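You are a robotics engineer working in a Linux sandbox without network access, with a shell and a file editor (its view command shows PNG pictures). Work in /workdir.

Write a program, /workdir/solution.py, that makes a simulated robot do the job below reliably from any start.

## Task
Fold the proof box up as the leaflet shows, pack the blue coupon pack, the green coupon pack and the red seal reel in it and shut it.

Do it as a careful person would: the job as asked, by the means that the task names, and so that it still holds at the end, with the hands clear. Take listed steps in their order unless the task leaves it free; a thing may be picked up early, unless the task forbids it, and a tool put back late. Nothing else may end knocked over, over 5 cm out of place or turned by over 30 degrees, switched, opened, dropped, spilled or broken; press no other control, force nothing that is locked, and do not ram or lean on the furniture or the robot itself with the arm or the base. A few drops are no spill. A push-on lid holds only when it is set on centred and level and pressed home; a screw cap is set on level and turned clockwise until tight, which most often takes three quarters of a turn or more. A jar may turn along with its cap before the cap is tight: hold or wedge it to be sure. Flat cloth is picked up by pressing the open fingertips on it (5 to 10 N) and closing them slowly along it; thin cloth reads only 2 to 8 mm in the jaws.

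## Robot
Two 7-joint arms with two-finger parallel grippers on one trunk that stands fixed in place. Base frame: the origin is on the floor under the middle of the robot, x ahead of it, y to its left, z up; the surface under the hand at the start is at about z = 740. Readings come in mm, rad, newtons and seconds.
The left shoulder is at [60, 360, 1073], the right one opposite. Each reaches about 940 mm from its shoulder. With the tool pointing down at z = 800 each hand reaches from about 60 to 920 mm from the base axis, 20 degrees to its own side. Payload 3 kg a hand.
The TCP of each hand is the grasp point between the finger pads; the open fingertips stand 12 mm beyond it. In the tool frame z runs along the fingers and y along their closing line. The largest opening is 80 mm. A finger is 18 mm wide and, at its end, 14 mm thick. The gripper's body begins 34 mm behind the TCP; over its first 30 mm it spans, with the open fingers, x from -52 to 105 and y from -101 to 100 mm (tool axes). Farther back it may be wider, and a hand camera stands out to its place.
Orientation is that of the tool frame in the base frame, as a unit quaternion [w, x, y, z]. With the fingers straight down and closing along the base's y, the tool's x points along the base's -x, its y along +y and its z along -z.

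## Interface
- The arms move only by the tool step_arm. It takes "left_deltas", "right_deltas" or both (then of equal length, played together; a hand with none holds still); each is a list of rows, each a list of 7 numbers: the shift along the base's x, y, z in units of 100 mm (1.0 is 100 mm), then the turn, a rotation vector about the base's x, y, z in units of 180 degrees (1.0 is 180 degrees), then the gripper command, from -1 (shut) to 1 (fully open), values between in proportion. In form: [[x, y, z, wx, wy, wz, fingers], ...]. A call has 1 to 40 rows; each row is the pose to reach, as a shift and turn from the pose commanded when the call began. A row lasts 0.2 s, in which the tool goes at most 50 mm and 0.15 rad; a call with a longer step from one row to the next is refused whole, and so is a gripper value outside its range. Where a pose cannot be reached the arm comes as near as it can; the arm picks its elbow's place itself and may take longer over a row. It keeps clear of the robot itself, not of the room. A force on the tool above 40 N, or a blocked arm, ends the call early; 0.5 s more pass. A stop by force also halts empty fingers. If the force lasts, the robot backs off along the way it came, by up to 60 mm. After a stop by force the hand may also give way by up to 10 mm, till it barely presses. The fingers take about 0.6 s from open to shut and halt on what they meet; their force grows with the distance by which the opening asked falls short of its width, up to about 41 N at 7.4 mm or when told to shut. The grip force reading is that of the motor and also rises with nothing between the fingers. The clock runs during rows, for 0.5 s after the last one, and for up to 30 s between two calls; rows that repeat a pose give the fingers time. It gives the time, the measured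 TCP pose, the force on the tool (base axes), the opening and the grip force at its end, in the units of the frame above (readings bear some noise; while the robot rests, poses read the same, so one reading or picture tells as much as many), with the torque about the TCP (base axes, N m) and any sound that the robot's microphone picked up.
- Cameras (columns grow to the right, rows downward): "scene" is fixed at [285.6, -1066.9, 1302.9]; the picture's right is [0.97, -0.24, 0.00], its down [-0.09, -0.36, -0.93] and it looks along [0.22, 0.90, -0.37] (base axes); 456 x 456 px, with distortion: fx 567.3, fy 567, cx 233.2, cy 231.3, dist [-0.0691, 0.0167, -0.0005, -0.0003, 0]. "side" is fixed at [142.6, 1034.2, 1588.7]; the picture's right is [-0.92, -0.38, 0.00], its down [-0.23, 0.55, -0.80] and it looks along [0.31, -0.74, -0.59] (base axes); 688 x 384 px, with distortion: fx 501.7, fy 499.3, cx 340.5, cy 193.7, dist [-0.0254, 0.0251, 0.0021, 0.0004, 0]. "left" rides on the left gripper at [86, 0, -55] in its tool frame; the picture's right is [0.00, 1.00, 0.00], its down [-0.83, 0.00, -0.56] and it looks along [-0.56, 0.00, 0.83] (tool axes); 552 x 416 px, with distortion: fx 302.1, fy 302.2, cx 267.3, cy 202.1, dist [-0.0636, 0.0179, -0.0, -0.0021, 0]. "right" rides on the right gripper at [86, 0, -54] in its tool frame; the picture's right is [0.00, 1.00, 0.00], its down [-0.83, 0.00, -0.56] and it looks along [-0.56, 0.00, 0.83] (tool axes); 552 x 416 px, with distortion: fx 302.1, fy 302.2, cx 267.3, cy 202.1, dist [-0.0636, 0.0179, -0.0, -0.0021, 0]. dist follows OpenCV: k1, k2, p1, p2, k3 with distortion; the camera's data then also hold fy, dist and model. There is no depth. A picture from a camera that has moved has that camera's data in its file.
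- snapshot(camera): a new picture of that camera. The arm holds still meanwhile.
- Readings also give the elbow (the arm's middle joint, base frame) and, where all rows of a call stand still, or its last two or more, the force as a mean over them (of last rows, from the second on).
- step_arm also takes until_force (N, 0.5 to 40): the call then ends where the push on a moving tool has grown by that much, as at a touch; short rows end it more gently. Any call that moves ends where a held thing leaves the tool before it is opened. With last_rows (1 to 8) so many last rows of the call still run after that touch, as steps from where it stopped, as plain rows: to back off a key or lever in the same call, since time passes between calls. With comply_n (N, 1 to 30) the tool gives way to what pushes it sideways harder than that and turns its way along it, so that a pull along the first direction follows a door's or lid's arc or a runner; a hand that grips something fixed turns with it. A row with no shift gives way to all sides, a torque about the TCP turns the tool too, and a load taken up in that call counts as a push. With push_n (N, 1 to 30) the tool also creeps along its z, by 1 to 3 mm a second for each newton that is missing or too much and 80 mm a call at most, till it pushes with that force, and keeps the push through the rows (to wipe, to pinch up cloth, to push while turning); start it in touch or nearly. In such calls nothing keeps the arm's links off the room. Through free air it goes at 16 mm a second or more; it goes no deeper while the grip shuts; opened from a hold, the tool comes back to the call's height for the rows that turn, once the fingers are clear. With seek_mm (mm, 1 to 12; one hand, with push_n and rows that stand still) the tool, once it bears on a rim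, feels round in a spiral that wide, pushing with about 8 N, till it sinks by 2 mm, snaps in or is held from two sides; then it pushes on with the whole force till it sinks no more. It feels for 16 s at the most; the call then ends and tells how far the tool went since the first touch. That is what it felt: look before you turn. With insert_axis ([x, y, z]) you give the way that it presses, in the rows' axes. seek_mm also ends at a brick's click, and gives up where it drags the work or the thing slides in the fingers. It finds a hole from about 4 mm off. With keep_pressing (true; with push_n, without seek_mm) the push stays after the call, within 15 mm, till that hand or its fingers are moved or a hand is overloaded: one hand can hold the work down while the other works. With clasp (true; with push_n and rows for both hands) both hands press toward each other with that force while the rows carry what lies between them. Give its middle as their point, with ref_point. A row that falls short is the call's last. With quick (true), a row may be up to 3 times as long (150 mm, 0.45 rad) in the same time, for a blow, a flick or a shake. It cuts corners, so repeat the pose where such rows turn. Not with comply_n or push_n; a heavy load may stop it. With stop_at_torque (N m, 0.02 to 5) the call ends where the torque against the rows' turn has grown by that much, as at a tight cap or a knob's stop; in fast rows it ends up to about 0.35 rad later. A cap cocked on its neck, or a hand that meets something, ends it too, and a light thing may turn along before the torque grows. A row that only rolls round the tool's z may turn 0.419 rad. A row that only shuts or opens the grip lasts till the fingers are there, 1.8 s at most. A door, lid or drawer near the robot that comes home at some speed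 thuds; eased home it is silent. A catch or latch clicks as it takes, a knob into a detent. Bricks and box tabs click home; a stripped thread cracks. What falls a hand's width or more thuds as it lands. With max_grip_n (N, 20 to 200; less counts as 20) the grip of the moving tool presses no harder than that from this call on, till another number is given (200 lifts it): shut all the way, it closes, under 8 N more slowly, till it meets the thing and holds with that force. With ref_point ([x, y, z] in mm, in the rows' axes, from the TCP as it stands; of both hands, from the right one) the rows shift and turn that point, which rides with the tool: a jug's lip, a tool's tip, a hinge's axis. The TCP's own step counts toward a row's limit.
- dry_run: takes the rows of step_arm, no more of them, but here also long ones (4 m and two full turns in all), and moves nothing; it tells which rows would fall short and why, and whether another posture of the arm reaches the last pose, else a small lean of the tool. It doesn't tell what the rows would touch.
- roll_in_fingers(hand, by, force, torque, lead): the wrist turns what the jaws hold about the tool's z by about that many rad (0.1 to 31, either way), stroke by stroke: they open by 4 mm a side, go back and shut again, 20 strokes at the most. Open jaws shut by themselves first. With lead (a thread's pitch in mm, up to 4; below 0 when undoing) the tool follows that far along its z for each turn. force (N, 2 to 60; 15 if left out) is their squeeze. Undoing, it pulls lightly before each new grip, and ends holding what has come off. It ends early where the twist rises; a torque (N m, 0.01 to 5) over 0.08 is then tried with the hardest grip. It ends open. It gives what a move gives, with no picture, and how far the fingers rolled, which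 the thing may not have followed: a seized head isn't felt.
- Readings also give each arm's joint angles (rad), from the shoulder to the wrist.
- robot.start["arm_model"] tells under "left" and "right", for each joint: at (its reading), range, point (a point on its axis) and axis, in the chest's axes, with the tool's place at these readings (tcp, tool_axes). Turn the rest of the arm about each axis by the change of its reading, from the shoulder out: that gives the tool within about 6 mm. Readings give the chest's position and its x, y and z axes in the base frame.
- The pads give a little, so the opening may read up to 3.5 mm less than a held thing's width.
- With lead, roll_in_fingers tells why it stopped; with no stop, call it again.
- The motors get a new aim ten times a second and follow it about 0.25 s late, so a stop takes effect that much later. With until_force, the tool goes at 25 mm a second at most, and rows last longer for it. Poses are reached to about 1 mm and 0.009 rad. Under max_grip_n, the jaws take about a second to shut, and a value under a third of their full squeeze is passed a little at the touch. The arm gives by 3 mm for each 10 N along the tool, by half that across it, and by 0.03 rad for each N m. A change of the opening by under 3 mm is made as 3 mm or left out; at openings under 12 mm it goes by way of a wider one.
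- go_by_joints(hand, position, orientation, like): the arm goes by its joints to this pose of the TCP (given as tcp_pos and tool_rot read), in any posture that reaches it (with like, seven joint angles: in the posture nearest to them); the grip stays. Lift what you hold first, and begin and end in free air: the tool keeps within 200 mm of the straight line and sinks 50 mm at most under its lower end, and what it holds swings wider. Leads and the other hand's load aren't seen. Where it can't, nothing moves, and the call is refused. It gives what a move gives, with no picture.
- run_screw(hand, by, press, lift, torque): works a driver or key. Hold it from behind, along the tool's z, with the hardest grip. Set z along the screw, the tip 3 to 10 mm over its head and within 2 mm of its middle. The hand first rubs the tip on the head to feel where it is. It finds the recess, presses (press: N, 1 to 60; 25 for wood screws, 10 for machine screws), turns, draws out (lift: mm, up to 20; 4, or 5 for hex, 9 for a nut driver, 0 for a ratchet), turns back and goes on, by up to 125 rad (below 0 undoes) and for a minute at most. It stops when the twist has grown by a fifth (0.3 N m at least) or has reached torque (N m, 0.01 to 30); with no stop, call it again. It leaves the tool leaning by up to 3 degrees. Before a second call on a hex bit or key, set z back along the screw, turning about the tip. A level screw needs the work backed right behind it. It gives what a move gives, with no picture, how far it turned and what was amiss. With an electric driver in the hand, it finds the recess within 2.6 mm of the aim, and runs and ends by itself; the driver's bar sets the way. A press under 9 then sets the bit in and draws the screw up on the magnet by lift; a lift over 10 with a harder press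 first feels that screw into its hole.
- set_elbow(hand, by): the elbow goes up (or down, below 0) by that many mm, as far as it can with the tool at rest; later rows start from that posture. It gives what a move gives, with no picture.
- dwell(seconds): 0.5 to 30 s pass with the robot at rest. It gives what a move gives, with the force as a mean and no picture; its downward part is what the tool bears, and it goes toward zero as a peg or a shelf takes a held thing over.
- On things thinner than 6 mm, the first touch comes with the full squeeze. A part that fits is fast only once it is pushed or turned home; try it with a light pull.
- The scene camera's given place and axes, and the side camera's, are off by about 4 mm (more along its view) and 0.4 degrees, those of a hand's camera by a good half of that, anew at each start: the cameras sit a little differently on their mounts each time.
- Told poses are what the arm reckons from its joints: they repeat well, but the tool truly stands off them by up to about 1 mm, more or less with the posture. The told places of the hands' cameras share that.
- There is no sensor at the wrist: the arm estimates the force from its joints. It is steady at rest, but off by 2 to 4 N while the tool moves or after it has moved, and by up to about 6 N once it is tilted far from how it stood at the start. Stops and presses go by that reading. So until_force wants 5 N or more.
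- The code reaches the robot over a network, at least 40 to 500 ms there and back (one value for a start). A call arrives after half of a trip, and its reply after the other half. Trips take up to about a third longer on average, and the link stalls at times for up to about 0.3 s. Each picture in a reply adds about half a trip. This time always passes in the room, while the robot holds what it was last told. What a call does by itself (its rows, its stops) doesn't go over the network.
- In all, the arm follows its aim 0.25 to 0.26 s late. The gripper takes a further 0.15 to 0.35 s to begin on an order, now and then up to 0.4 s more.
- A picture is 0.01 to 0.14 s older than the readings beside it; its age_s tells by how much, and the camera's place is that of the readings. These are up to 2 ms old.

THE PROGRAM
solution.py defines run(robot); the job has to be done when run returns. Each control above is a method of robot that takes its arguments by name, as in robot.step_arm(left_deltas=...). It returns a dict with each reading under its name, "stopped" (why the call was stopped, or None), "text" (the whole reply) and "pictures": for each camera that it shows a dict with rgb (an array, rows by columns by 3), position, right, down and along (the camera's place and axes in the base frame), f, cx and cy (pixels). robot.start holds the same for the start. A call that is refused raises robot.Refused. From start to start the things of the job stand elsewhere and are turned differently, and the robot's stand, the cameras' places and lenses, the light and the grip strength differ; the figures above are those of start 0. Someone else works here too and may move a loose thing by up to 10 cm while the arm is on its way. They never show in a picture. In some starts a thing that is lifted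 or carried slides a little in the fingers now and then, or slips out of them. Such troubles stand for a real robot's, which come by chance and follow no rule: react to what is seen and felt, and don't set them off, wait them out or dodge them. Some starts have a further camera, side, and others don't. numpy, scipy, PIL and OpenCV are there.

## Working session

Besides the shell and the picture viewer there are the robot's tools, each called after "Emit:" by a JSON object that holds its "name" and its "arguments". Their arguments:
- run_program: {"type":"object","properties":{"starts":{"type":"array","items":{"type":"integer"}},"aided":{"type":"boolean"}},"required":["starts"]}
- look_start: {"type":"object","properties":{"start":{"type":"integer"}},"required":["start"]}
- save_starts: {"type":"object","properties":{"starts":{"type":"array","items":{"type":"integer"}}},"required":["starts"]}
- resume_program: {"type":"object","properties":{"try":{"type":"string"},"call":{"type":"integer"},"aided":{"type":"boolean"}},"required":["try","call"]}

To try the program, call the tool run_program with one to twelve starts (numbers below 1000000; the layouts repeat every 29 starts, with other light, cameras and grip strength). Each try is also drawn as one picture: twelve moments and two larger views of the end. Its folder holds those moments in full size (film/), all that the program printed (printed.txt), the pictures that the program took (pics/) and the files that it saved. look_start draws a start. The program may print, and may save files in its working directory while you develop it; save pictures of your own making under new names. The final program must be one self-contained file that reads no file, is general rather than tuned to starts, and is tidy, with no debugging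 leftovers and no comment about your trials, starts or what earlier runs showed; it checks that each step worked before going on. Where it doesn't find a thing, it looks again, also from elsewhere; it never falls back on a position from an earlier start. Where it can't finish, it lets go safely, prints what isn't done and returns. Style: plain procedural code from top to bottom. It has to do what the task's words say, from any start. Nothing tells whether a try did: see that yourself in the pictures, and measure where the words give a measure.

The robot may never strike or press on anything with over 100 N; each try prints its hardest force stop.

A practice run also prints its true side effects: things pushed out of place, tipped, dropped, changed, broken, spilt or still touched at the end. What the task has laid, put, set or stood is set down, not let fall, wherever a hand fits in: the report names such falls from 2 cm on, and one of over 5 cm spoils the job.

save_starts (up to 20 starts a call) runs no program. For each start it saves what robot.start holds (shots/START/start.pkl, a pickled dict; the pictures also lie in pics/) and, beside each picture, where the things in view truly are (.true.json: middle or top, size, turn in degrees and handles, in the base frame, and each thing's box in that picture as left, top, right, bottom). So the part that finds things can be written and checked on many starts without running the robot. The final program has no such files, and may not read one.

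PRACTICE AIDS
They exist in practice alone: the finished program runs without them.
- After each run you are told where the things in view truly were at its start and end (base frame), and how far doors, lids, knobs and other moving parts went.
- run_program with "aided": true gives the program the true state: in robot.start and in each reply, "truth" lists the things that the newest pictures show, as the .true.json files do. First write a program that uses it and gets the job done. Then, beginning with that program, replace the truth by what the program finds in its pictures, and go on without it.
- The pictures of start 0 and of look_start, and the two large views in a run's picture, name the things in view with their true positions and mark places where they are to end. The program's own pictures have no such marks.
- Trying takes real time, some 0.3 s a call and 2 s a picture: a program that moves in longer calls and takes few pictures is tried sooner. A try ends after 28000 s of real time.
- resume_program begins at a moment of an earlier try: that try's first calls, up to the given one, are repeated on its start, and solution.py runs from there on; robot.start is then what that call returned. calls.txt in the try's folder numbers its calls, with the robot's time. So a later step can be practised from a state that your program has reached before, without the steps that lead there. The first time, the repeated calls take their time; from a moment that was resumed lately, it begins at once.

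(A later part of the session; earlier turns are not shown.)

```bash
cd /workdir && sed -n 1,420p src/p3_steps.py
```

```text
# ---------------------------------------------------------------- looking

def look_with_both(left_pose, right_pose):
    move({LEFT: [left_pose] * 2, RIGHT: [right_pose] * 2})
    straighten_arms()
    return [look(LEFT), look(RIGHT)]


def survey():
    """Pictures of the whole table from high up, each time from slightly different places."""
    lift_hands(240)
    ahead, aside = ((0, 0), (40, 50), (-30, 25))[S.surveys % 3]
    S.surveys += 1
    views = []
    for x, y, height, lean in ((400, 360, 430, 5), (440, 150, 430, 5), (400, 230, 450, 28)):
        views += look_with_both(*[viewpoint((x + ahead, side * (y + aside), height), 180, lean) for side in (1, -1)])
    return views


def find_box_anew(known=True):
    """Looks for the box all over the table and gives those views. One that was seen before cannot have turned far."""
    views = survey()
    searches = [((550, 0, S.box[2]), (300, 380, 60 if known else 180))]
    for middle, spread in [(S.box, (160, 160, 45))] * known + searches:
        fits = []
        for choice in S.unsure[0] if S.unsure else [{}]:
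            angles = {**S.angles, **choice}
            fits.append(fit_box(views, search_box(views, angles, middle, spread), angles, list(choice)))
        box, angles, share = max(fits, key=lambda fit: fit[2])
        if share > 0.4:
            S.box, S.angles = box, angles
            return views
    raise Trouble("the box was not found")


def lift_hands(height=130):
    """Takes both hands straight up, clear of the box."""
    if min(tip(hand)[2] for hand in (LEFT, RIGHT)) < height - 10:
        move({hand: [shifted(hand, UP * max(0, height - tip(hand)[2]))] for hand in (LEFT, RIGHT)})


def part_hands():
    """Takes the hands apart sideways; from one behind the other, the arms would meet on their next way."""
    lack = 280 - tip(LEFT)[1] + tip(RIGHT)[1]
    if lack > 0:
        move({LEFT: [shifted(LEFT, (0, lack / 2, 0))], RIGHT: [shifted(RIGHT, (0, -lack / 2, 0))]})


def overlook():
    lift_hands()
    x, y = np.clip(from_box((-55, 85, 0))[:2], (340, -180), (530, 180))
    return look_with_both(viewpoint((x, y + 130, 310), 180, 15), viewpoint((x, y - 130, 310), 180, 15))


def may_change(*names, angles=range(0, 106, 7)):
    """Notes the creases that the next look at the box has to measure afresh."""
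    S.unsure = [[{name: angle} for angle in angles] for name in names]


def locate():
    """Looks at the box and updates its pose and its creases."""
    last_seen = S.box, dict(S.angles)
    for again in (False, True):
        if again:
            find_box_anew()
        views = overlook()
        changed = {name for choices in S.unsure for name in choices[0]}
        for choices in S.unsure:
            S.angles.update(likeliest(views, choices))
        loose = [name for name in PANELS if (S.angles[name] or name in changed) and name not in S.fixed]
        box, angles, share = fit_box(views, S.box, S.angles, loose)
        if share > 0.7:
            S.box, S.angles, S.unsure = box, angles, []
            S.angles.update({name: ear_seen(views, name) for name in changed & EARS.keys()})
            return
        S.box, S.angles = last_seen[0], dict(last_seen[1])
    raise Trouble("the box does not look as it should")


def calibrate_cameras():
    """Finds how the cameras sit on the hands, from views of the flat blank from several sides."""
    views = overlook()
    for height in (270, 150):
        views += look_with_both(viewpoint(from_box((0, 350, height)), 90, 0), viewpoint(from_box((0, -200, height)), 270, 0))
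    box, _, share = fit_box(views, S.box, S.angles, calibrate=True)
    if share < 0.85:
        raise Trouble("the views of the blank do not agree")
    S.box, S.calibrated = box, True
    locate()


def find_item_anew(name):
    place = search_item(survey(), name)
    if place is None:
        raise Trouble(f"the {name} was not found")
    S.places[name] = place


def sight_item(view, name):
    """The middle of the item's colour, its size and the direction across that, seen from straight above; or None."""
    span = np.arange(-130, 130, 1.0)
    points = grid(span + S.places[name][0], span + S.places[name][1], ITEM_HEIGHT)
    colour = np.nan_to_num(from_above([view], points, lambda v: colour_of(v, name)))
    patch = np.uint8(colour > 0.5)
    for operation, size in ((cv2.MORPH_CLOSE, 3), (cv2.MORPH_OPEN, 7), (cv2.MORPH_CLOSE, 15)):
        patch = cv2.morphologyEx(patch, operation, np.ones((size, size), np.uint8))
    contours = cv2.findContours(patch, cv2.RETR_EXTERNAL, cv2.CHAIN_APPROX_NONE)[0]
    contours = [contour for contour in contours if 700 < cv2.contourArea(cv2.convexHull(contour)) < 4000]
    if not contours:
        return None
    (j, i), (along, across), angle = cv2.minAreaRect(max(contours, key=cv2.contourArea))
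    return points[0, 0, :2] + (i, j), max(along, across), 90 - angle - (90 if along > across else 0)


# ---------------------------------------------------------------- handling the items

def stand_by(hand):
    """Takes a hand out of the other one's way."""
    go(hand, on_table((430, 440 if hand == LEFT else -440, 250), tool(180), 80))


def sight_closely(hand, name):
    """Looks at the item from above until the camera is right over it. Gives its width and the direction of its length."""
    for _ in range(3):
        heading = 0 if np.linalg.norm(from_shoulder(hand, S.places[name])) > 540 else 180
        go(hand, *[viewpoint((*S.places[name], 210), heading, 34)] * 2)
        found = sight_item(look(hand), name)
        if found is None:
            break
        off = np.linalg.norm(found[0] - S.places[name])
        S.places[name] = found[0]
        if off < 12:
            return found[1:]
    S.lost.add(name)
    raise Trouble(f"the {name} is not where it was")


def near_box(name, margin=70):
    return np.all(abs(to_box((*S.places[name], 0))[:2] - (0, 105)) < (90 + margin, 195 + margin))


def propped_up(hand, name):
    """A last, slanting look at the item. It shows whether it has moved, and how high up it leans on the box."""
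    view = look(hand)
    found = sight_item(view, name)
    if found is not None:
        seems, should = found[0] - view.position[:2], S.places[name] - view.position[:2]
        nearer = np.clip(1 - should @ seems / (seems @ seems), 0, 0.35 * near_box(name))
        if np.linalg.norm(seems * (1 - nearer) - should) < 20:
            return max(0, nearer * (view.position[2] - ITEM_HEIGHT) - 8)
    raise Trouble(f"the {name} has moved")


def toward_room(name):
    """The direction, in the box frame, that leads an item away from the standing card beside it."""
    place = to_box((*S.places[name], 0))
    if near_box(name, 0):
        away = (0, 190 * (place[1] > 85), 0) - place
    else:
        away = place - np.clip(place, (-80, -80, 0), (80, 290, 0))
    return away / np.linalg.norm(away)


def draw_clear(hand, name, axes):
    """Slides an item that has fallen against the card away from it, with the fingertips on its top."""
    rise(hand, 85)
    go(hand, *[on_table((*S.places[name], 85), axes, 0)] * 3)
    if touch(hand, on_table((*S.places[name], 15), axes, 0), step=4):
        if hand == LEFT:
            hold(RIGHT, 0, -85, 270, 270, 40, top=51)
        else:
            hold(LEFT, 0, 280, 90, 90, 20)
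        go(hand, shifted(hand, toward_room(name) * 35), step=3, push_n=6)
        S.places[name] = from_box(tip(hand))[:2]


def lay_flat(hand, name, axes):
    """Tips over a pack that has fallen on its edge."""
    across = axes[:2, 0] * np.sign(axes[:, 0] @ turn(UP, S.box[2]) @ toward_room(name))
    go(hand, *[on_table((*S.places[name] - 26 * across, height), axes, 0) for height in (110, 70, 70)])
    go(hand, *[on_table((*S.places[name] + way * across, 42), axes, 0) for way in (-26, 15)], until_force=12, step=5)
    rise(hand, 110)


def pick(name):
    """Grips the item and gives the hand that holds it."""
    if name in S.lost:
        find_item_anew(name)
        S.lost.remove(name)
    hand, item = LEFT if S.places[name][1] > 0 else RIGHT, ITEMS[name]
    lift_hands()
    stand_by(other(hand))
    size, length_along = sight_closely(hand, name)
    least = 65 if hand == LEFT else 115
    heading = 180 if "reel" in name else (length_along - least) % 180 + least
    x, y = from_shoulder(hand, S.places[name])
    lean = np.interp(np.hypot(x, y), [260, 335, 770, 860], [15, 0, 0, -25])
    axes = tool(heading, np.degrees(np.arctan2(y, x)), lean)
    if size < 42:
        lay_flat(hand, name, axes)
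        raise Trouble(f"the {name} did not lie flat")
    cramped = near_box(name) and box_height() > 15
    width, low = item.width + (9 if cramped else 22), 6 + CARD * near_box(name, 10) + 30 * abs(axes[2, 1])

    def over(height, width):
        return on_table((*S.places[name], height), axes, width)

    go(hand, over(110, 80), *[over(low + (75 if cramped else 55), 80)] * 2)
    low += propped_up(hand, name)
    go(hand, *[over(low + height, width) for height in ((60, 55, 50) if cramped else (40, 30, 22))])
    blocked = touch(hand, over(low, width), push=12, step=5)
    if not blocked:
        go(hand, *[over(low, 0)] * 4, max_grip_n=30)
    if blocked or abs(opening(hand) - item.width + 1) > 4:
        grip(hand, width, max_grip_n=200)
        if cramped:
            draw_clear(hand, name, axes)
        raise Trouble(f"the fingers did not get round the {name}")
    S.held = (hand, name, axes, low)
    return hand


def set_down(place, axes, floor, carry):
    """Carries the held item with its underside `carry` above the table and sets it down."""
    hand, name, _, low = S.held
    go(hand, shifted(hand, UP * (carry + low - tip(hand)[2])), step=25)
    go(hand, *[on_table((*place, carry + low), axes, 0)] * 2, step=30)
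    if opening(hand) < ITEMS[name].width - 6:
        raise Trouble(f"the {name} slipped out")
    go(hand, on_table((*place, min(carry, floor + 52) + low), axes, 0), step=15)
    touch(hand, on_table((*place, floor + 2), axes, 0), step=4)
    S.places[name], S.held = np.array(place), None
    grip(hand, ITEMS[name].width + 7, max_grip_n=200)
    go(hand, shifted(hand, UP * 110), step=25)


def box_height():
    return max((PRISMS[name] @ rotation.T + shift)[:, 2].max() for name, (rotation, shift) in fold_up(S.box, S.angles).items())


def pack(name):
    """Sets an item on its seat in the tray and notes how far off it has come to lie."""
    S.off_seat.pop(name, None)
    locate()
    hand = pick(name)
    over_lid = to_box((*S.places[name], 0))[1] > 90
    set_down(from_box((*ITEMS[name].seat, 0))[:2], tool(180 + S.box[2]), CARD, box_height() + 18 if over_lid else 68)
    _, length_along = sight_closely(hand, name)
    askew = 0 if "reel" in name else abs((length_along - S.box[2] + 90) % 180 - 90)
    S.off_seat[name] = max(*abs(to_box((*S.places[name], 0))[:2] - ITEMS[name].seat) / (1, 1.5), askew / 1.5)
    locate()


# ---------------------------------------------------------------- laying the blank out

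WORK_Y = -114


def work_pose():
    """Where the blank is to lie: square to the robot, with room for the hands on both long sides."""
    beyond = S.clutter[:, (YS > WORK_Y - 130) & (YS < WORK_Y + 340)].any(1) & (XS > S.edge + 150)
    farthest = XS[beyond].min(initial=900) - 200
    return np.array([max(min(max(500, S.edge + 160), farthest, 570), S.edge + 110, 400), WORK_Y, 0])


def room_around_work():
    """Each cell's distance from all that the blank and the hands will pass over."""
    way = [footprint(S.box + (S.goal - S.box) * t, 145, -195, 340) for t in np.linspace(0, 1, 9)]
    return np.min(way + [footprint(S.goal, 165, -235, 365)], axis=0)


def in_the_way(name):
    return room_around_work().flat[distance_from(S.places[name]).argmin()] < ITEMS[name].radius


def park(name):
    """Sets an item aside at the nearest place that is roomy, or else as roomy as can be."""
    radius, place = ITEMS[name].radius, S.places[name]
    margins = [cv2.distanceTransform(np.uint8(~S.clutter), cv2.DIST_L2, 5) * CELL - 25, room_around_work() - 20]
    margins += [distance_from(S.places[neighbour]) - ITEMS[neighbour].radius - 10 for neighbour in ITEMS.keys() - {name}]
    in_reach = ((XS > max(S.edge + radius + 15, 300)) & (XS < 790))[:, None] & (YS * place[1] > 0) & (abs(YS) < 560)
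    room = np.where(in_reach, np.minimum(np.min(margins, axis=0) - radius, 0), -np.inf)
    if room.max() < -35:
        raise Trouble(f"there is no free place for the {name}")
    i, j = np.unravel_index((distance_from(place) - 30 * room).argmin(), room.shape)
    hand = pick(name)
    set_down((XS[i], YS[j]), tool(180 if room[i, j] < 0 else heading_of(hand, S.aim[hand][1])), 0, 30)


def lies_well(slack=1.0):
    return np.all(abs(S.box - S.goal) < np.array([7, 15, 3]) * slack)


def slide_box():
    """Slides the box to its place with a fingertip of each hand pressed lightly on it.

    A hand that moves away from the robot leans ahead, so that its fingers trail and do not dig in.
    """
    spots = np.array([(x, y, CARD) for y in range(-150, 291, 20) for x in (0, -50, 50)], float)
    if box_height() > 15:
        spots = spots[(spots[:, 0] == 0) & (spots[:, 1] > 25)]
    spots = spots[from_box(spots)[:, 0] > max(S.edge + 30, 300)]
    rights, lefts = (spots[np.linalg.norm(from_shoulder(hand, from_box(spots)), axis=1) < 760] for hand in (RIGHT, LEFT))
    pairs = [(abs(b[1] - a[1] - 360) + abs(a[1] + b[1] - 140) / 4 + abs(a[0]) + abs(b[0]), tuple(a), tuple(b))
             for a in rights for b in lefts if from_box(b)[1] - from_box(a)[1] > 130 and b[1] - a[1] > 255]
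    if not pairs:
        raise Trouble("the box is out of reach")
    spots = dict(zip((RIGHT, LEFT), min(pairs)[1:]))

    leans = {hand: 15 * (from_box(spot, S.goal)[0] > from_box(spot)[0]) for hand, spot in spots.items()}
    corners = {hand: (-9 if leans[hand] else 0, 0, 12) for hand in spots}

    def over(hand, box, height):
        return on_table(from_box((*spots[hand][:2], height), box), tool(180, 0, leans[hand]), 0, corners[hand])

    move({hand: [over(hand, S.box, 130), over(hand, S.box, 16)] for hand in spots})
    move({hand: [over(hand, S.box, 7)] for hand in spots}, step=4)
    for hand in spots:
        if not touch(hand, over(hand, S.box, -3)):
            raise Trouble("the box was not felt")
    way = [S.box + (S.goal - S.box) * t for t in np.linspace(0, 1.1, 7)]
    move({hand: [over(hand, box, tip(hand, corners[hand])[2]) for box in way[:1] * 3 + way] for hand in spots}, step=4, push_n=9)
    S.box = S.goal.copy()
    move({hand: [shifted(hand, UP * 17)] for hand in spots}, step=6)
    for hand in spots:
        resync(hand)
    locate()


# ---------------------------------------------------------------- folding

def hold(hand, x, y, heading, lean_to, lean, width=80, top=CARD):
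    """Pins the box to the table with the fingertips."""
    axes = tool(heading, lean_to, lean)
    at = (9 * np.round(toward(heading) @ toward(lean_to)), 0, 12)
    go(hand, on_box((x, y, top + 77), axes, width, at), on_box((x, y, top + 11), axes, width, at))
    go(hand, on_box((x, y, top + 4), axes, width, at), step=4)
    if not touch(hand, on_box((x, y, top - 6), axes, width, at)):
        raise Trouble("the box was not felt")
    press(hand)


def pry(hand, holder, hinge, out, length, heading, raised=0, push=10, width=46, gap=7):
    """Gets a finger under the edge of a panel that lies flat on the table.

    One finger pushes against the edge and lifts it by friction; the hand then rolls and turns so
    that the other finger takes over lower down. Gives a function for that finger's poses:
    out from the hinge, up, how far the hand has come square again (0 to 1), and its lean.
    """
    normal, along = toward(out), toward(out + 90)
    upright = tool(heading, out, 0.5)
    half, lift, spring = width / 2 + 14, 7.5, push / 1.8
    first = (-9 * np.sign(toward(heading) @ normal), half * np.sign(upright[:, 1] @ along), 12)
    second = (first[0], -first[1], 12)
    skew, drop = np.degrees(2.5 / half), lift - 1.2

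    def pose(finger, radius, height, yaw, roll, lean=0):
        axes = turn(along, lean) @ turn(normal, np.degrees(roll / (2 * half))) @ turn(UP, yaw) @ upright
        point = (*hinge, 0) + normal * radius + UP * height + along * (half if finger is first else -half)
        return on_box(point, axes, width, finger)

    def lifting(radius, height, roll=-1):
        return pose(first, radius, height, skew, roll)

    def under(outward, height, square, lean):
        rest = 1 - square
        return pose(second, outward + (slack - spring) * rest, floor + height, -skew * rest, drop * rest, lean)

    go(hand, lifting(length + gap, 45), lifting(length + gap, 12))
    go(hand, lifting(length + gap, 4), step=4)
    on_the_table = touch(hand, lifting(length + gap, -5))
    floor = tip(hand, first)[2] + 0.4
    if not on_the_table and raised < 12:
        go(hand, lifting(length + gap, 14), lifting(length - 18, 14), lifting(length - 18, 7), step=8)
        touch(hand, lifting(length - 18, -1))
        floor = tip(hand, first)[2] + 0.4 - CARD
        go(hand, lifting(length - 18, 12), lifting(length + gap, 12), lifting(length + gap, 4), step=8)
    go(hand, lifting(length + gap - 1, floor))
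    idle = force(hand)
    press(holder)
    if raised >= 12:
        floor, slack = max(floor, 0), spring - 4
        return under
    radius = length - 3
    for tries_left in (3, 2, 1, 0):
        go(hand, lifting(radius, floor), step=2)
        missing = push - (force(hand) - idle) @ turn(UP, S.box[2]) @ normal
        if missing < 1.5 or not tries_left:
            break
        radius -= min(3.5, missing / 1.8)
    if missing > push - 2:
        raise Trouble("the panel's edge was not felt")
    slack = radius + spring - length
    for height in (2, 4.5, lift):
        radius = slack + np.sqrt((length - spring) ** 2 - (0.85 * height) ** 2)
        go(hand, lifting(radius, floor + height, height - 1.2), step=2)
    go(hand, pose(first, radius, floor + lift, skew / 2, drop), pose(first, radius, floor + lift, 0, drop))
    go(hand, pose(second, radius, floor + 1.2, -skew / 2, drop), pose(second, radius, floor + 1.2, -skew, drop))
    return under


def raising(under, length, angle, lean=0):
    """The pose of a finger that bears a pried panel at this angle."""
    cos, sin = cos_sin(angle)
    square = np.clip((angle - 25) / 45, 0, 1)
    overlap = 5.3 + 4.2 * square
    back_cos, back_sin = cos_sin(max(angle, 90 - lean))
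    return under(length * cos + 1.5 * sin - overlap * back_cos,
                 length * sin - overlap * back_sin + 1.5 * max(0, -cos), square, lean)


def fold(name, hand, holder, hinge, length, heading, most, lean=28, seconds=6):
    """Folds a panel up and on to the angle `most`, from which it springs back to stand."""
    may_change(name)
    raised = S.angles[name]
    under = pry(hand, holder, hinge, PANELS[name][2], length, heading, raised)
    for angle in np.degrees(6.5 / length) + np.array([4, 9, 15, 22]):
        if angle > raised - 10:
```

```bash
cd /workdir && sed -n 420,800p src/p3_steps.py; cat src/p4_run.py
```

```text
        if angle > raised - 10:
            go(hand, raising(under, length, angle), step=3)
    angles = [40, 48, 56, 64, 72, 81, 90, *np.linspace(100, most, 9)]
    way = [raising(under, length, angle, np.interp(angle, [32, 64, 90, 130], [0, 0.65, 0.85, 1]) * lean) for angle in angles]
    go(hand, *[pose for angle, pose in zip(angles, way) if angle > raised - 10], step=8)
    wait(seconds)
    go(hand, *way[-2:5:-1], under(length * 0.6, length * 0.8, 1, 20), under(length * 0.6 + 15, 80, 1, 20), step=12)
    let_up(holder)


def fold_lengthwise(name, x, y, length, most, seconds):
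    """Folds a side or a wing; the hands stand one behind the other and lean apart."""
    sign = 1 if name.startswith("far") else -1
    far = LEFT if from_box((0, y, 0))[1] > 0 else RIGHT
    hand, holder = (far, other(far)) if sign > 0 else (other(far), far)
    out = 90 - 90 * sign
    aside = {LEFT: 130, RIGHT: -130}
    ready = {hand: (sign * (x + length + 5), 60, tool(180, out, 12)), holder: (-sign * 50, 80, tool(180, out + 180, 20))}
    move({h: [on_box((at, y + aside[h], 130), axes, 60), on_box((at, y + aside[h] / 2, 80), axes, 60), on_box((at, y, z), axes, 60)]
          for h, (at, z, axes) in ready.items()})
    hold(holder, -sign * 40, y, 180, out + 180, 20)
    fold(name, hand, holder, (sign * x, y), length, 180, most, seconds=seconds)
    move({h: [shifted(h, UP * (85 - tip(h)[2])), shifted(h, (0, aside[h], 130 - tip(h)[2]))] for h in aside})
    locate()


SIDES = ("near side", "far side")
WINGS = ("near wing", "far wing")


def fold_side(name):
    fold_lengthwise(name, 91.5, 0, 48, 154, 10)


def fold_wing(name):
    fold_lengthwise(name, 87, 228, 40, 158, 6)


def turn_ear_in(sign_x, sign_y):
    """Pushes an ear in with the shut fingers, then squeezes it against its side so that it stays."""
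    squeeze = [(100, 22), (110, 17), (120, 12), (128, 8), (136, 5), (143, 3)]
    squeeze += [(149, 2), (155, 1.5), (161, 1.5)] if sign_y > 0 else [(143, 2), (143, 1.5)]

    def pose(inward, onward, width, height=32):
        lean = np.clip(-inward / 2, 0, 15) if sign_x < 0 else 0
        return on_box((sign_x * (91.5 - inward), sign_y * (83 + onward), height), tool(270, 0, lean), width)

    def face(angle, radius):
        cos, sin = cos_sin(angle)
        return radius * sin - 1.5 * cos, radius * cos + 1.5 * sin + 9

    go(RIGHT, pose(-38, 42, 0, 90), pose(-38, 42, 0, 54))
    go(RIGHT, pose(-38, 42, 0), step=12)
    way = [pose(-27, 42, 0)] + [pose(face(angle, 34)[0] - 14, face(angle, 34)[1], 0) for angle in range(0, 76, 15)]
    go(RIGHT, *way, pose(14, 15, 0), pose(7, 15, 0))
    grip(RIGHT, 62)
    way = []
    for angle, gap in squeeze:
        inward, onward = face(angle, 38)
        middle, width = (inward - gap) / 2, inward + gap
        way.append(pose(middle, onward, width))
    go(RIGHT, *way, way[-1], way[-1])
    wait(5 if sign_y > 0 else 3)
    go(RIGHT, *[pose(middle, onward, width + 12)] * 2,
       *[pose(middle + 20 * t, onward, width + 12 + (68 - width) * t) for t in (0.25, 0.5, 0.75, 1, 1, 1)])
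    go(RIGHT, shifted(RIGHT, UP * 58))


EARS = {"near back ear": (-1, 1), "far back ear": (1, 1), "far front ear": (1, -1), "near front ear": (-1, -1)}


def ears_out():
    """A back ear has to stay square at least, or its lower edge wedges the back wall."""
    return [name for name in EARS if S.angles[name] < (90 if "back" in name else 70)]


def fold_ears():
    move({LEFT: [on_box((0, 285, 130), tool(90, 90, 20), 80)], RIGHT: [on_box((-60, -30, 130), tool(270), 0)]})
    hold(LEFT, 0, 280, 90, 90, 20)
    may_change(*ears_out(), angles=(0, 15, 45, 90))
    S.fixed.update(EARS)
    for name in ears_out():
        turn_ear_in(*EARS[name])
        S.angles[name] = 90
    let_up(LEFT)
    locate()


FRONT = ("front wall", "wall top", "inner wall")
FRONT_STATES = [dict(zip(FRONT, (wall, *bends))) for wall in (12, 30, 50, 70, 90)
                for bends in ((5, 0), (30, 10), (50, 25), (55, 55), (90, 90))]


def raise_front():
    """Lifts the front wall and what hangs on it off the table."""
    move({LEFT: [on_box((0, 100, 130), tool(180), 0)], RIGHT: [on_box((0, -210, 130), tool(270), 80)]})
    hold(LEFT, 0, 30, 180, 90, 8, width=0)
    may_change("front wall")
    under = pry(RIGHT, LEFT, (0, -86.5), 270, 103.8, 270, push=8, width=80)
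    for angle in (5.5, 8, 12, 17):
        go(RIGHT, raising(under, 103.8, angle), step=3)
    go(RIGHT, *[raising(under, 103.8 - angle / 15, angle) for angle in range(24, 61, 6)], step=8)
    go(RIGHT, shifted(RIGHT, (0, -64, 5)), step=10)
    let_up(LEFT)
    locate()


def at_front(y, height, width, lean=0):
    """The jaws across the front wall, with the corner of the inner finger's pad at this place."""
    return on_box((0, y, height), tool(180, 270, lean), width, (0, width / 2, 12))


def inner_wall_face(angle, radius):
    """A point on the inner wall when it and the wall top are turned by this much in all over the upright front wall."""
    cos, sin = cos_sin(angle)
    cos_half, sin_half = cos_sin(angle / 2)
    return -86.5 + 6.8 * sin_half + radius * sin - 1.5 * cos, 49.5 + 6.8 * cos_half + radius * cos + 1.5 * sin


def push_front_over():
    """Stands the straight front wall up with the shut fingers, turns the inner wall level and opens over them."""
    go(RIGHT, at_front(-220, 110, 0, 15), at_front(-220, 25, 0, 15))
    go(RIGHT, at_front(-215, 10, 0, 15), step=8)
    way = []
    for angle in range(10, 91, 8):
        cos, sin = cos_sin(angle)
        way.append(at_front(-100.5 - 100 * cos - 1.5 * sin, max(10, 100 * sin - 13), 0, 15 * min(1, (90 - angle) / 30)))
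    go(RIGHT, *way)
    way = [inner_wall_face(angle, 32 + angle / 8) for angle in range(10, 91, 10)]
    go(RIGHT, *[at_front(y - 14, height, 0) for y, height in way])
    go(RIGHT, *[at_front(*inner_wall_face(90, 31), width) for width in (15, 30, 45, 56, 56, 56, 56)])


def catch_front():
    """Scoops up a front wall that has sprung back bent with the outer finger, then brings the inner one down on it."""
    def outer(angle, radius, width, lean, lift=0):
        cos, sin = cos_sin(angle)
        point = (0, -86.5 - radius * cos - 1.5 * sin, radius * sin + lift)
        return on_box(point, tool(180, 270, lean), width, (0, -width / 2, 12))

    angles = np.linspace(np.clip(S.angles["front wall"] - 15, 8, 50), 90, 9)
    leans = np.interp(angles, (10, 50), (25, 40))
    go(RIGHT, outer(angles[0], 58, 80, leans[0], 100), outer(angles[0], 58, 80, leans[0], 20))
    go(RIGHT, *map(outer, angles, (58, 48, 43, 40, 38, 37, 37, 37, 37), [80] * 9, leans), step=8)
    go(RIGHT, outer(90, 37, 70, 48), outer(90, 37, 60, 50), outer(90, 37, 60, 50), outer(90, 37, 44, 28), step=5)


def squeeze_front(from_angle):
    """Turns the inner wall down between the jaws, and tells whether it has come near enough to its slots."""
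    way = []
    for angle, gap, radius in ((100, 16, 32), (110, 12, 33), (120, 8, 34), (130, 5, 35),
                               (140, 3, 37), (148, 2, 39), (154, 2, 41), (158, 2, 42)):
        y, height = inner_wall_face(angle, radius)
        if angle >= from_angle:
            way.append(at_front(y, height, y + 88 + gap))
    for _ in range(8):
        if not go(RIGHT, *way, until_force=16, step=4):
            break
        passed = sum(position[2] > measured(RIGHT)[0][2] for position, _, _ in way)
        way = way[max(0, passed - 1):]
        go(RIGHT, shifted(RIGHT, UP * 3))
    let_up(LEFT)
    go(RIGHT, at_front(-57, 12, 33), at_front(-57, 8.5, 33), at_front(-57, 8.5, 33), step=2)
    go(RIGHT, *[at_front(width - 89, 8.5, width) for width in (28, 28, 23, 23, 18, 18, 14, 14)])
    return 8 < opening(RIGHT) < 30


def roll_front():
    """Stands the front wall up, turns its top over the ears and latches the inner wall's tabs."""
    move({LEFT: [on_box((0, 215, 130), tool(90, 90, 20), 80)], RIGHT: [on_box((0, -220, 130), tool(180), 0)]})
    hold(LEFT, 0, 200, 90, 90, 20)
    S.unsure = [FRONT_STATES]
    if S.angles["wall top"] + S.angles["inner wall"] > 50:
        catch_front()
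        near_slots = squeeze_front(120)
    else:
        push_front_over()
        near_slots = squeeze_front(100)
    for _ in range(5):
        if near_slots and not latched():
            with suppress(Trouble):
                latch()
    grip(RIGHT, 80)
    rise(RIGHT, 75)
    if latched():
        S.angles.update(dict.fromkeys(FRONT + SIDES, 89.5))
        S.fixed.update(FRONT + SIDES)
        may_change()
    locate()


def latch():
    """The jaws bring the tabs to their slots and hold them there lightly while the palm presses them home."""
    go(RIGHT, *[on_box((0, -83, 9.5), tool(180), 16)] * 2, max_grip_n=200)
    grip(RIGHT, 0)
    grip(RIGHT, 0, max_grip_n=20)
    touch(RIGHT, shifted(RIGHT, -UP * 18), push=28)
    grip(RIGHT, 13, max_grip_n=200)
    touch(RIGHT, shifted(RIGHT, -UP * 12), push=22)


def latched():
    """Each of the inner wall's two tabs clicks as it takes."""
    return S.clicks >= 2


LID_STATES = [{"back wall": wall, "lid": lid} for wall, lid in
              ((2, 4), (12, 6), (25, 12), (40, 25), (10, 45), (50, 45), (65, 55), (85, 35), (85, 60), (90, 75), (90, 90))]


def hold_tray():
    height = max(130, box_height() + 30)
    move({LEFT: [on_box((0, 340, height), tool(90), 46)], RIGHT: [on_box((0, -115, height), tool(270, 270, 40), 80)]})
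    hold(RIGHT, 0, -85, 270, 270, 40, top=51)
    S.unsure = [LID_STATES]


def behind_lid(outward, height, _square, lean):
    return on_box((0, 86.5 + outward, height), tool(90, 90, lean), 46, (-9, 0, 12))


def bearing(length, angle, overlap, under=behind_lid):
    """The pose of the fingers that bear the lid at this angle, `overlap` in from the lid's end."""
    wall_cos, wall_sin = cos_sin(np.interp(angle, [0, 30, 90, 130, 180], [0, 18, 64, 88, 90]))
    cos, sin = cos_sin(angle)
    lean = np.interp(angle, [2, 8, 14, 20, 90, 130, 150, 180], [0, 10, 30, 45, 45, 30, 15, 8])
    back_cos, back_sin = cos_sin(max(angle, 90 - lean))
    return under(48 * wall_cos + length * cos + 1.5 * sin - overlap * back_cos,
                 1 + 48 * wall_sin + length * sin - 1.5 * cos - overlap * back_sin,
                 np.clip((angle - 18) / 12, 0, 1), lean)


def lid_angle():
    return S.angles["back wall"] + S.angles["lid"]


def start_lid(length, gap):
    """Gets the fingertips under the lid's end and raises it a little. Deeper in, it would butt on the pads' ledge."""
    if lid_angle() > 57 or 48 * cos_sin(S.angles["back wall"])[1] + length * cos_sin(lid_angle())[1] > 18:
        go(LEFT, behind_lid(length + 80, 80, 1, 25), behind_lid(length + 80, 22, 1, 25))
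        go(LEFT, behind_lid(length + 70, 11, 1, 25), behind_lid(length + 43, 11, 1, 25), step=8)
        go(LEFT, *[bearing(length, angle, 12) for angle in (12, 14, 17, 20, 25, 30)], step=10)
    else:
        under = pry(LEFT, RIGHT, (0, 86.5), 90, 48 + length, 90, push=6.5, gap=gap)
        for angle in (4, 7, 10):
            go(LEFT, bearing(length, angle, 5.5, under), step=5)
        go(LEFT, *[bearing(length, angle, 5.5, under) for angle in (12, 14, 17, 20)],
           bearing(length, 25, 9, under), bearing(length, 30, 12, under), step=10)


def back_wall_seen():
    """How far the back wall has come up with the lid that the fingers bear; the lid's own crease may give instead."""
    _, y, z = tip(LEFT, (-9, 0, 12))
    choices = [{"back wall": wall, "lid": np.degrees(np.arctan2(z - 48 * sin - 1.5, y - 48 * cos - 88)) - wall}
               for wall in range(15, 86, 5) for cos, sin in [cos_sin(wall)]]
    seen = likeliest([look(LEFT), look(RIGHT)], choices + LID_STATES[:5])
    if seen not in choices:
        raise Trouble("the lid has slipped off the fingers")
    return seen["back wall"]


def swing_back_wall_up(length, gap, overlaps):
    """Raises the back wall by swinging the lid, and tells whether it followed. If not, the fingers end behind it."""
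    if lid_angle() >= 85:
        go(LEFT, behind_lid(120, 130, 1, 35), behind_lid(75, 35, 1, 35))
        return False
    start_lid(length, gap)
    bent = (S.angles["lid"] / 14) ** 2
    for angles, least in (((40, 50, 60, 70, 70), 38), ((80, 90, 97, 105, 105), 68)):
        go(LEFT, *[bearing(length, angle, np.interp(angle, (30, 45, 70), overlaps) + bent) for angle in angles], step=20)
        if back_wall_seen() < least:
            go(LEFT, behind_lid(43, length - 34, 1, 45), behind_lid(43, 80, 1, 45), behind_lid(46, 35, 1, 35), step=12)
            return False
    go(LEFT, bearing(length, 115, 20), bearing(length, 125, 20), step=20)
    return True


def push_back_wall_up():
    """Lifts the wall by the lid's foot until the fingers can get in behind the wall itself, then pushes it upright."""
    go(LEFT, *[behind_lid(*np.multiply(cos_sin(angle), 48) + (1.5, 18.5), 1, 35) for angle in range(20, 71, 10)], step=6)
    wait(3)
    go(LEFT, behind_lid(53, 40, 1, 35), behind_lid(53, 12, 1, 35), step=8)
    go(LEFT, *[raising(behind_lid, 48, angle, 35) for angle in np.linspace(25, 93, 6)], step=6)
    wait(3)


def lid_lies_back():
    return abs(S.angles["back wall"]) + abs(S.angles["lid"]) < 20


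def fold_back_wall():
    """Stands the back wall up, then lays the lid back to have its wings and flap folded."""
    hold_tray()
    if not S.wall_folded:
        if swing_back_wall_up(202, 7, (12, 9, 6)):
            back = [bearing(202, angle, 20) for angle in range(115, 44, -10)]
        else:
            push_back_wall_up()
            back = [behind_lid(60, 45, 1, 35)]
        S.wall_folded = True
        go(LEFT, *back, on_box((0, 360, 130), tool(90, 90, 30), 46), step=30)
    arc = [np.multiply(cos_sin(angle), 190 + angle / 3) + (86.5, 3) for angle in range(100, 9, -15)]
    go(LEFT, on_box((0, 360, 275), tool(90), 80), on_box((0, arc[0][0], 275), tool(90), 80))
    go(LEFT, *[on_box((0, y, height), tool(90), 80) for y, height in arc], on_box((0, 275, 12), tool(90), 80), step=25)
    touch(LEFT, on_box((0, 275, -3), tool(90), 80), push=10)
    wait(4)
    rise(LEFT, 60)
    let_up(RIGHT)
    S.angles.update(LID_STATES[0])
    locate()


def fold_flap():
    """The flap is left a little open, so that it springs against the front wall and keeps the lid shut."""
    move({LEFT: [on_box((0, 355, 130), tool(90), 46)], RIGHT: [on_box((0, 170, 130), tool(270, 270, 15), 80)]})
    hold(RIGHT, 0, 200, 270, 270, 15)
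    fold("flap", LEFT, RIGHT, (0, 297.7), 38.8, 90, 120, lean=22)
    locate()


def lid_at(*angles):
    """Poses of the fingers on the lid, near its hinge, where they leave room for the other hand at the flap."""
    return [bearing(164, angle, 100) for angle in angles]


def before_flap(y, height):
    return on_box((0, y, height), tool(270, 270, 40), 80, (-9, 0, 12))


def swing_lid():
    """Brings the lid over the tray. The back wall has to stand first, or the wings catch on the ears."""
    hold_tray()
    if swing_back_wall_up(164, 28, (12, 12, 20)):
        onward = [bearing(164, angle, 20) for angle in (133, 142, 150, 158)]
    else:
        push_back_wall_up()
        go(LEFT, behind_lid(1, 50, 1, 35), behind_lid(-10, 78, 1, 35), behind_lid(-30, 85, 1, 30), behind_lid(-49, 96, 1, 25), step=6)
        onward = lid_at(143, 150, 157)
    let_up(RIGHT)
    go(RIGHT, before_flap(-145, 90))
    go(LEFT, *onward, step=8)


def tuck_flap():
    """One hand bears down on the lid while the other nudges the flap on till it drops in behind the front wall."""
    go(LEFT, *lid_at(161), step=8)
    go(RIGHT, before_flap(-110, 90), before_flap(-90, 86), before_flap(-78, 76), step=4)
    move({LEFT: lid_at(164), RIGHT: [before_flap(-74, 64.5)]}, step=2)
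    go(LEFT, *lid_at(168, 173, 173), step=1.5)
    for y in range(-72, -49, 2):
        if measured(LEFT)[0][2] - S.aim[LEFT][0][2] < 4:
            go(RIGHT, before_flap(y - 16, 66), before_flap(-135, 90), step=4)
            return
        go(RIGHT, *[before_flap(y, 64.5)] * 2)
    raise Trouble("the flap does not go in")


def shut():
    """Swings the lid over, tucks its flap in and presses it level with the front wall."""
    if lid_angle() < 140:
        swing_lid()
    else:
        move({LEFT: [behind_lid(20, 170, 1, 20)], RIGHT: [before_flap(-170, 190), before_flap(-135, 90)]})
    S.unsure = [LID_STATES, [{"flap": angle} for angle in (25, 45, 65, 90)]]
    if lid_angle() < 168:
        tuck_flap()
    move({LEFT: lid_at(177, 177), RIGHT: [before_flap(-160, 110), before_flap(-230, 150)]}, step=10)
    wait(5)
    go(LEFT, behind_lid(-70, 75, 1, 8), on_box((0, -76, 75), tool(90), 46), on_box((0, -76, 62), tool(90), 46), step=20)
    touch(LEFT, on_box((0, -76, 45), tool(90), 46), push=15)
    wait(5)
    let_up(LEFT)
    S.angles.update(LID_STATES[-1], flap=90)
    locate()


def is_shut():
    return lid_angle() > 175


# ---------------------------------------------------------------- the job

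def let_go():
    """After a trouble: puts back what a hand still holds, and draws the fingers out and up."""
    for hand in (LEFT, RIGHT):
        resync(hand)
    if S.held:
        hand, name, axes, _ = S.held
        S.lost.add(name)
        if opening(hand) > ITEMS[name].width - 6:
            with suppress(Trouble):
                set_down(S.places[name], axes, 0, max(tip(hand)[2], 30))
        if S.held and opening(hand) > ITEMS[name].width - 6:
            with suppress(Trouble):
                touch(hand, shifted(hand, UP * (4 - tip(hand)[2])), step=4)
        S.held = None
    for hand in (LEFT, RIGHT):
        with suppress(Trouble):
            grip(hand, min(80, opening(hand) + 10), max_grip_n=200)
            if tip(hand)[2] < 200:
                position, axes, width = S.aim[hand]
                go(hand, (position - 45 * axes[:, 2], axes, width), step=10)
        resync(hand)
    with suppress(Trouble):
        lift_hands(160)
    with suppress(Trouble):
        part_hands()
    with suppress(Trouble):
        lift_hands(240)


def persist(done, step, *arguments, tries=4, squarely=True):
    """Repeats a step until it is seen to be done; tells whether it is."""
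    for _ in range(tries):
        try:
            if S.troubled:
                locate()
                S.troubled = False
            if done():
                return True
            if squarely and not lies_well(1.5):
                for _ in range(3):
                    if not lies_well():
                        slide_box()
            step(*arguments)
        except Trouble as trouble:
            print(f"{' '.join((step.__name__, *arguments)).replace('_', ' ')}: {trouble}")
            let_go()
            S.troubled = True
    with suppress(Trouble):
        if S.troubled:
            locate()
            S.troubled = False
    return not S.troubled and done()


def begin(robot):
    S.robot, S.reply, S.mirror = robot, robot.start, np.ones(3)
    S.aim = {hand: (*measured(hand), min(80, opening(hand))) for hand in (LEFT, RIGHT)}
    S.mount, S.grey = {LEFT: np.zeros(6), RIGHT: np.zeros(6)}, {}
    S.box, S.angles, S.fixed, S.unsure = np.zeros(3), dict.fromkeys(PANELS, 0.0), set(), []
    S.places, S.lost, S.off_seat, S.held = {}, set(), {}, None
    S.clicks, S.surveys = 0, 0
    S.troubled = S.calibrated = S.wall_folded = False


def take_stock():
    """Finds the blank, the items, the table's edge and what else stands about."""
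    views = find_box_anew(known=False)
    if cos_sin(S.box[2])[0] < 0:
        set_mirror(-S.mirror[1])
        views = find_box_anew(known=False)
    S.box[2] = (S.box[2] + 180) % 360 - 180
    S.box = fit_box(views, S.box, S.angles, calibrate=True)[0]
    S.places = {name: search_item(views, name) for name in ITEMS}
    for name in ITEMS:
        if S.places[name] is None:
            find_item_anew(name)
    S.edge = table_edge(views)
    S.clutter = clutter(views)
    S.goal = work_pose()
    locate()


def do_the_job():
    """Gives what could not be done, or None."""
    for tries_left in (2, 1, 0):
        try:
            take_stock()
            break
        except Trouble as trouble:
            if not tries_left:
                return f"{trouble}; nothing is folded or packed"
    for name in ITEMS:
        persist(lambda: not in_the_way(name), park, name, tries=7, squarely=False)
    persist(lies_well, slide_box, tries=5, squarely=False)
    persist(lambda: S.calibrated, calibrate_cameras, tries=2)

    for name in SIDES:
        if not persist(lambda: S.angles[name] > 80, fold_side, name):
            return f"the {name} is not up; the box is not folded, packed or shut"
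    if not persist(lambda: not ears_out(), fold_ears) and min(S.angles[name] for name in EARS) < 70:
        return "the ears are not in; the box is not folded, packed or shut"
    if not persist(lambda: S.angles["front wall"] > 9, raise_front):
        return "the front wall is not up; the box is not folded, packed or shut"
    if not persist(latched, roll_front) and S.angles["front wall"] < 84:
        return "the front wall is not latched; the box is not folded, packed or shut"
    persist(lambda: S.wall_folded and lid_lies_back(), fold_back_wall, tries=3)
    for name in WINGS:
        if not persist(lambda: S.angles[name] > 82, fold_wing, name):
            return f"the lid's {name} is not folded; the box is not packed or shut"
    if not persist(lambda: S.angles["flap"] > 55, fold_flap, squarely=False):
        return "the lid's flap is not folded; the box is not packed or shut"

    for name in ITEMS:
        persist(lambda: S.off_seat.get(name, np.inf) < 5, pack, name, tries=8, squarely=False)
        if S.off_seat.get(name, np.inf) > 20:
            return f"the {name} is not in the box; the box is not shut"
    for name in WINGS:  # an item that slipped out may have bent them open
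        persist(lambda: S.angles[name] > 80, fold_wing, name, squarely=False)
    persist(lambda: S.angles["flap"] > 55, fold_flap, squarely=False)
    if not persist(is_shut, shut, tries=3, squarely=False):
        return "the lid is not shut"
    return None if latched() else "the front wall's tabs were not heard to latch"


def run(robot):
    begin(robot)
    left_undone = do_the_job()
    with suppress(Trouble):
        lift_hands(200)
    print(f"Not done: {left_undone}." if left_undone else "The box is folded, packed and shut.")
```

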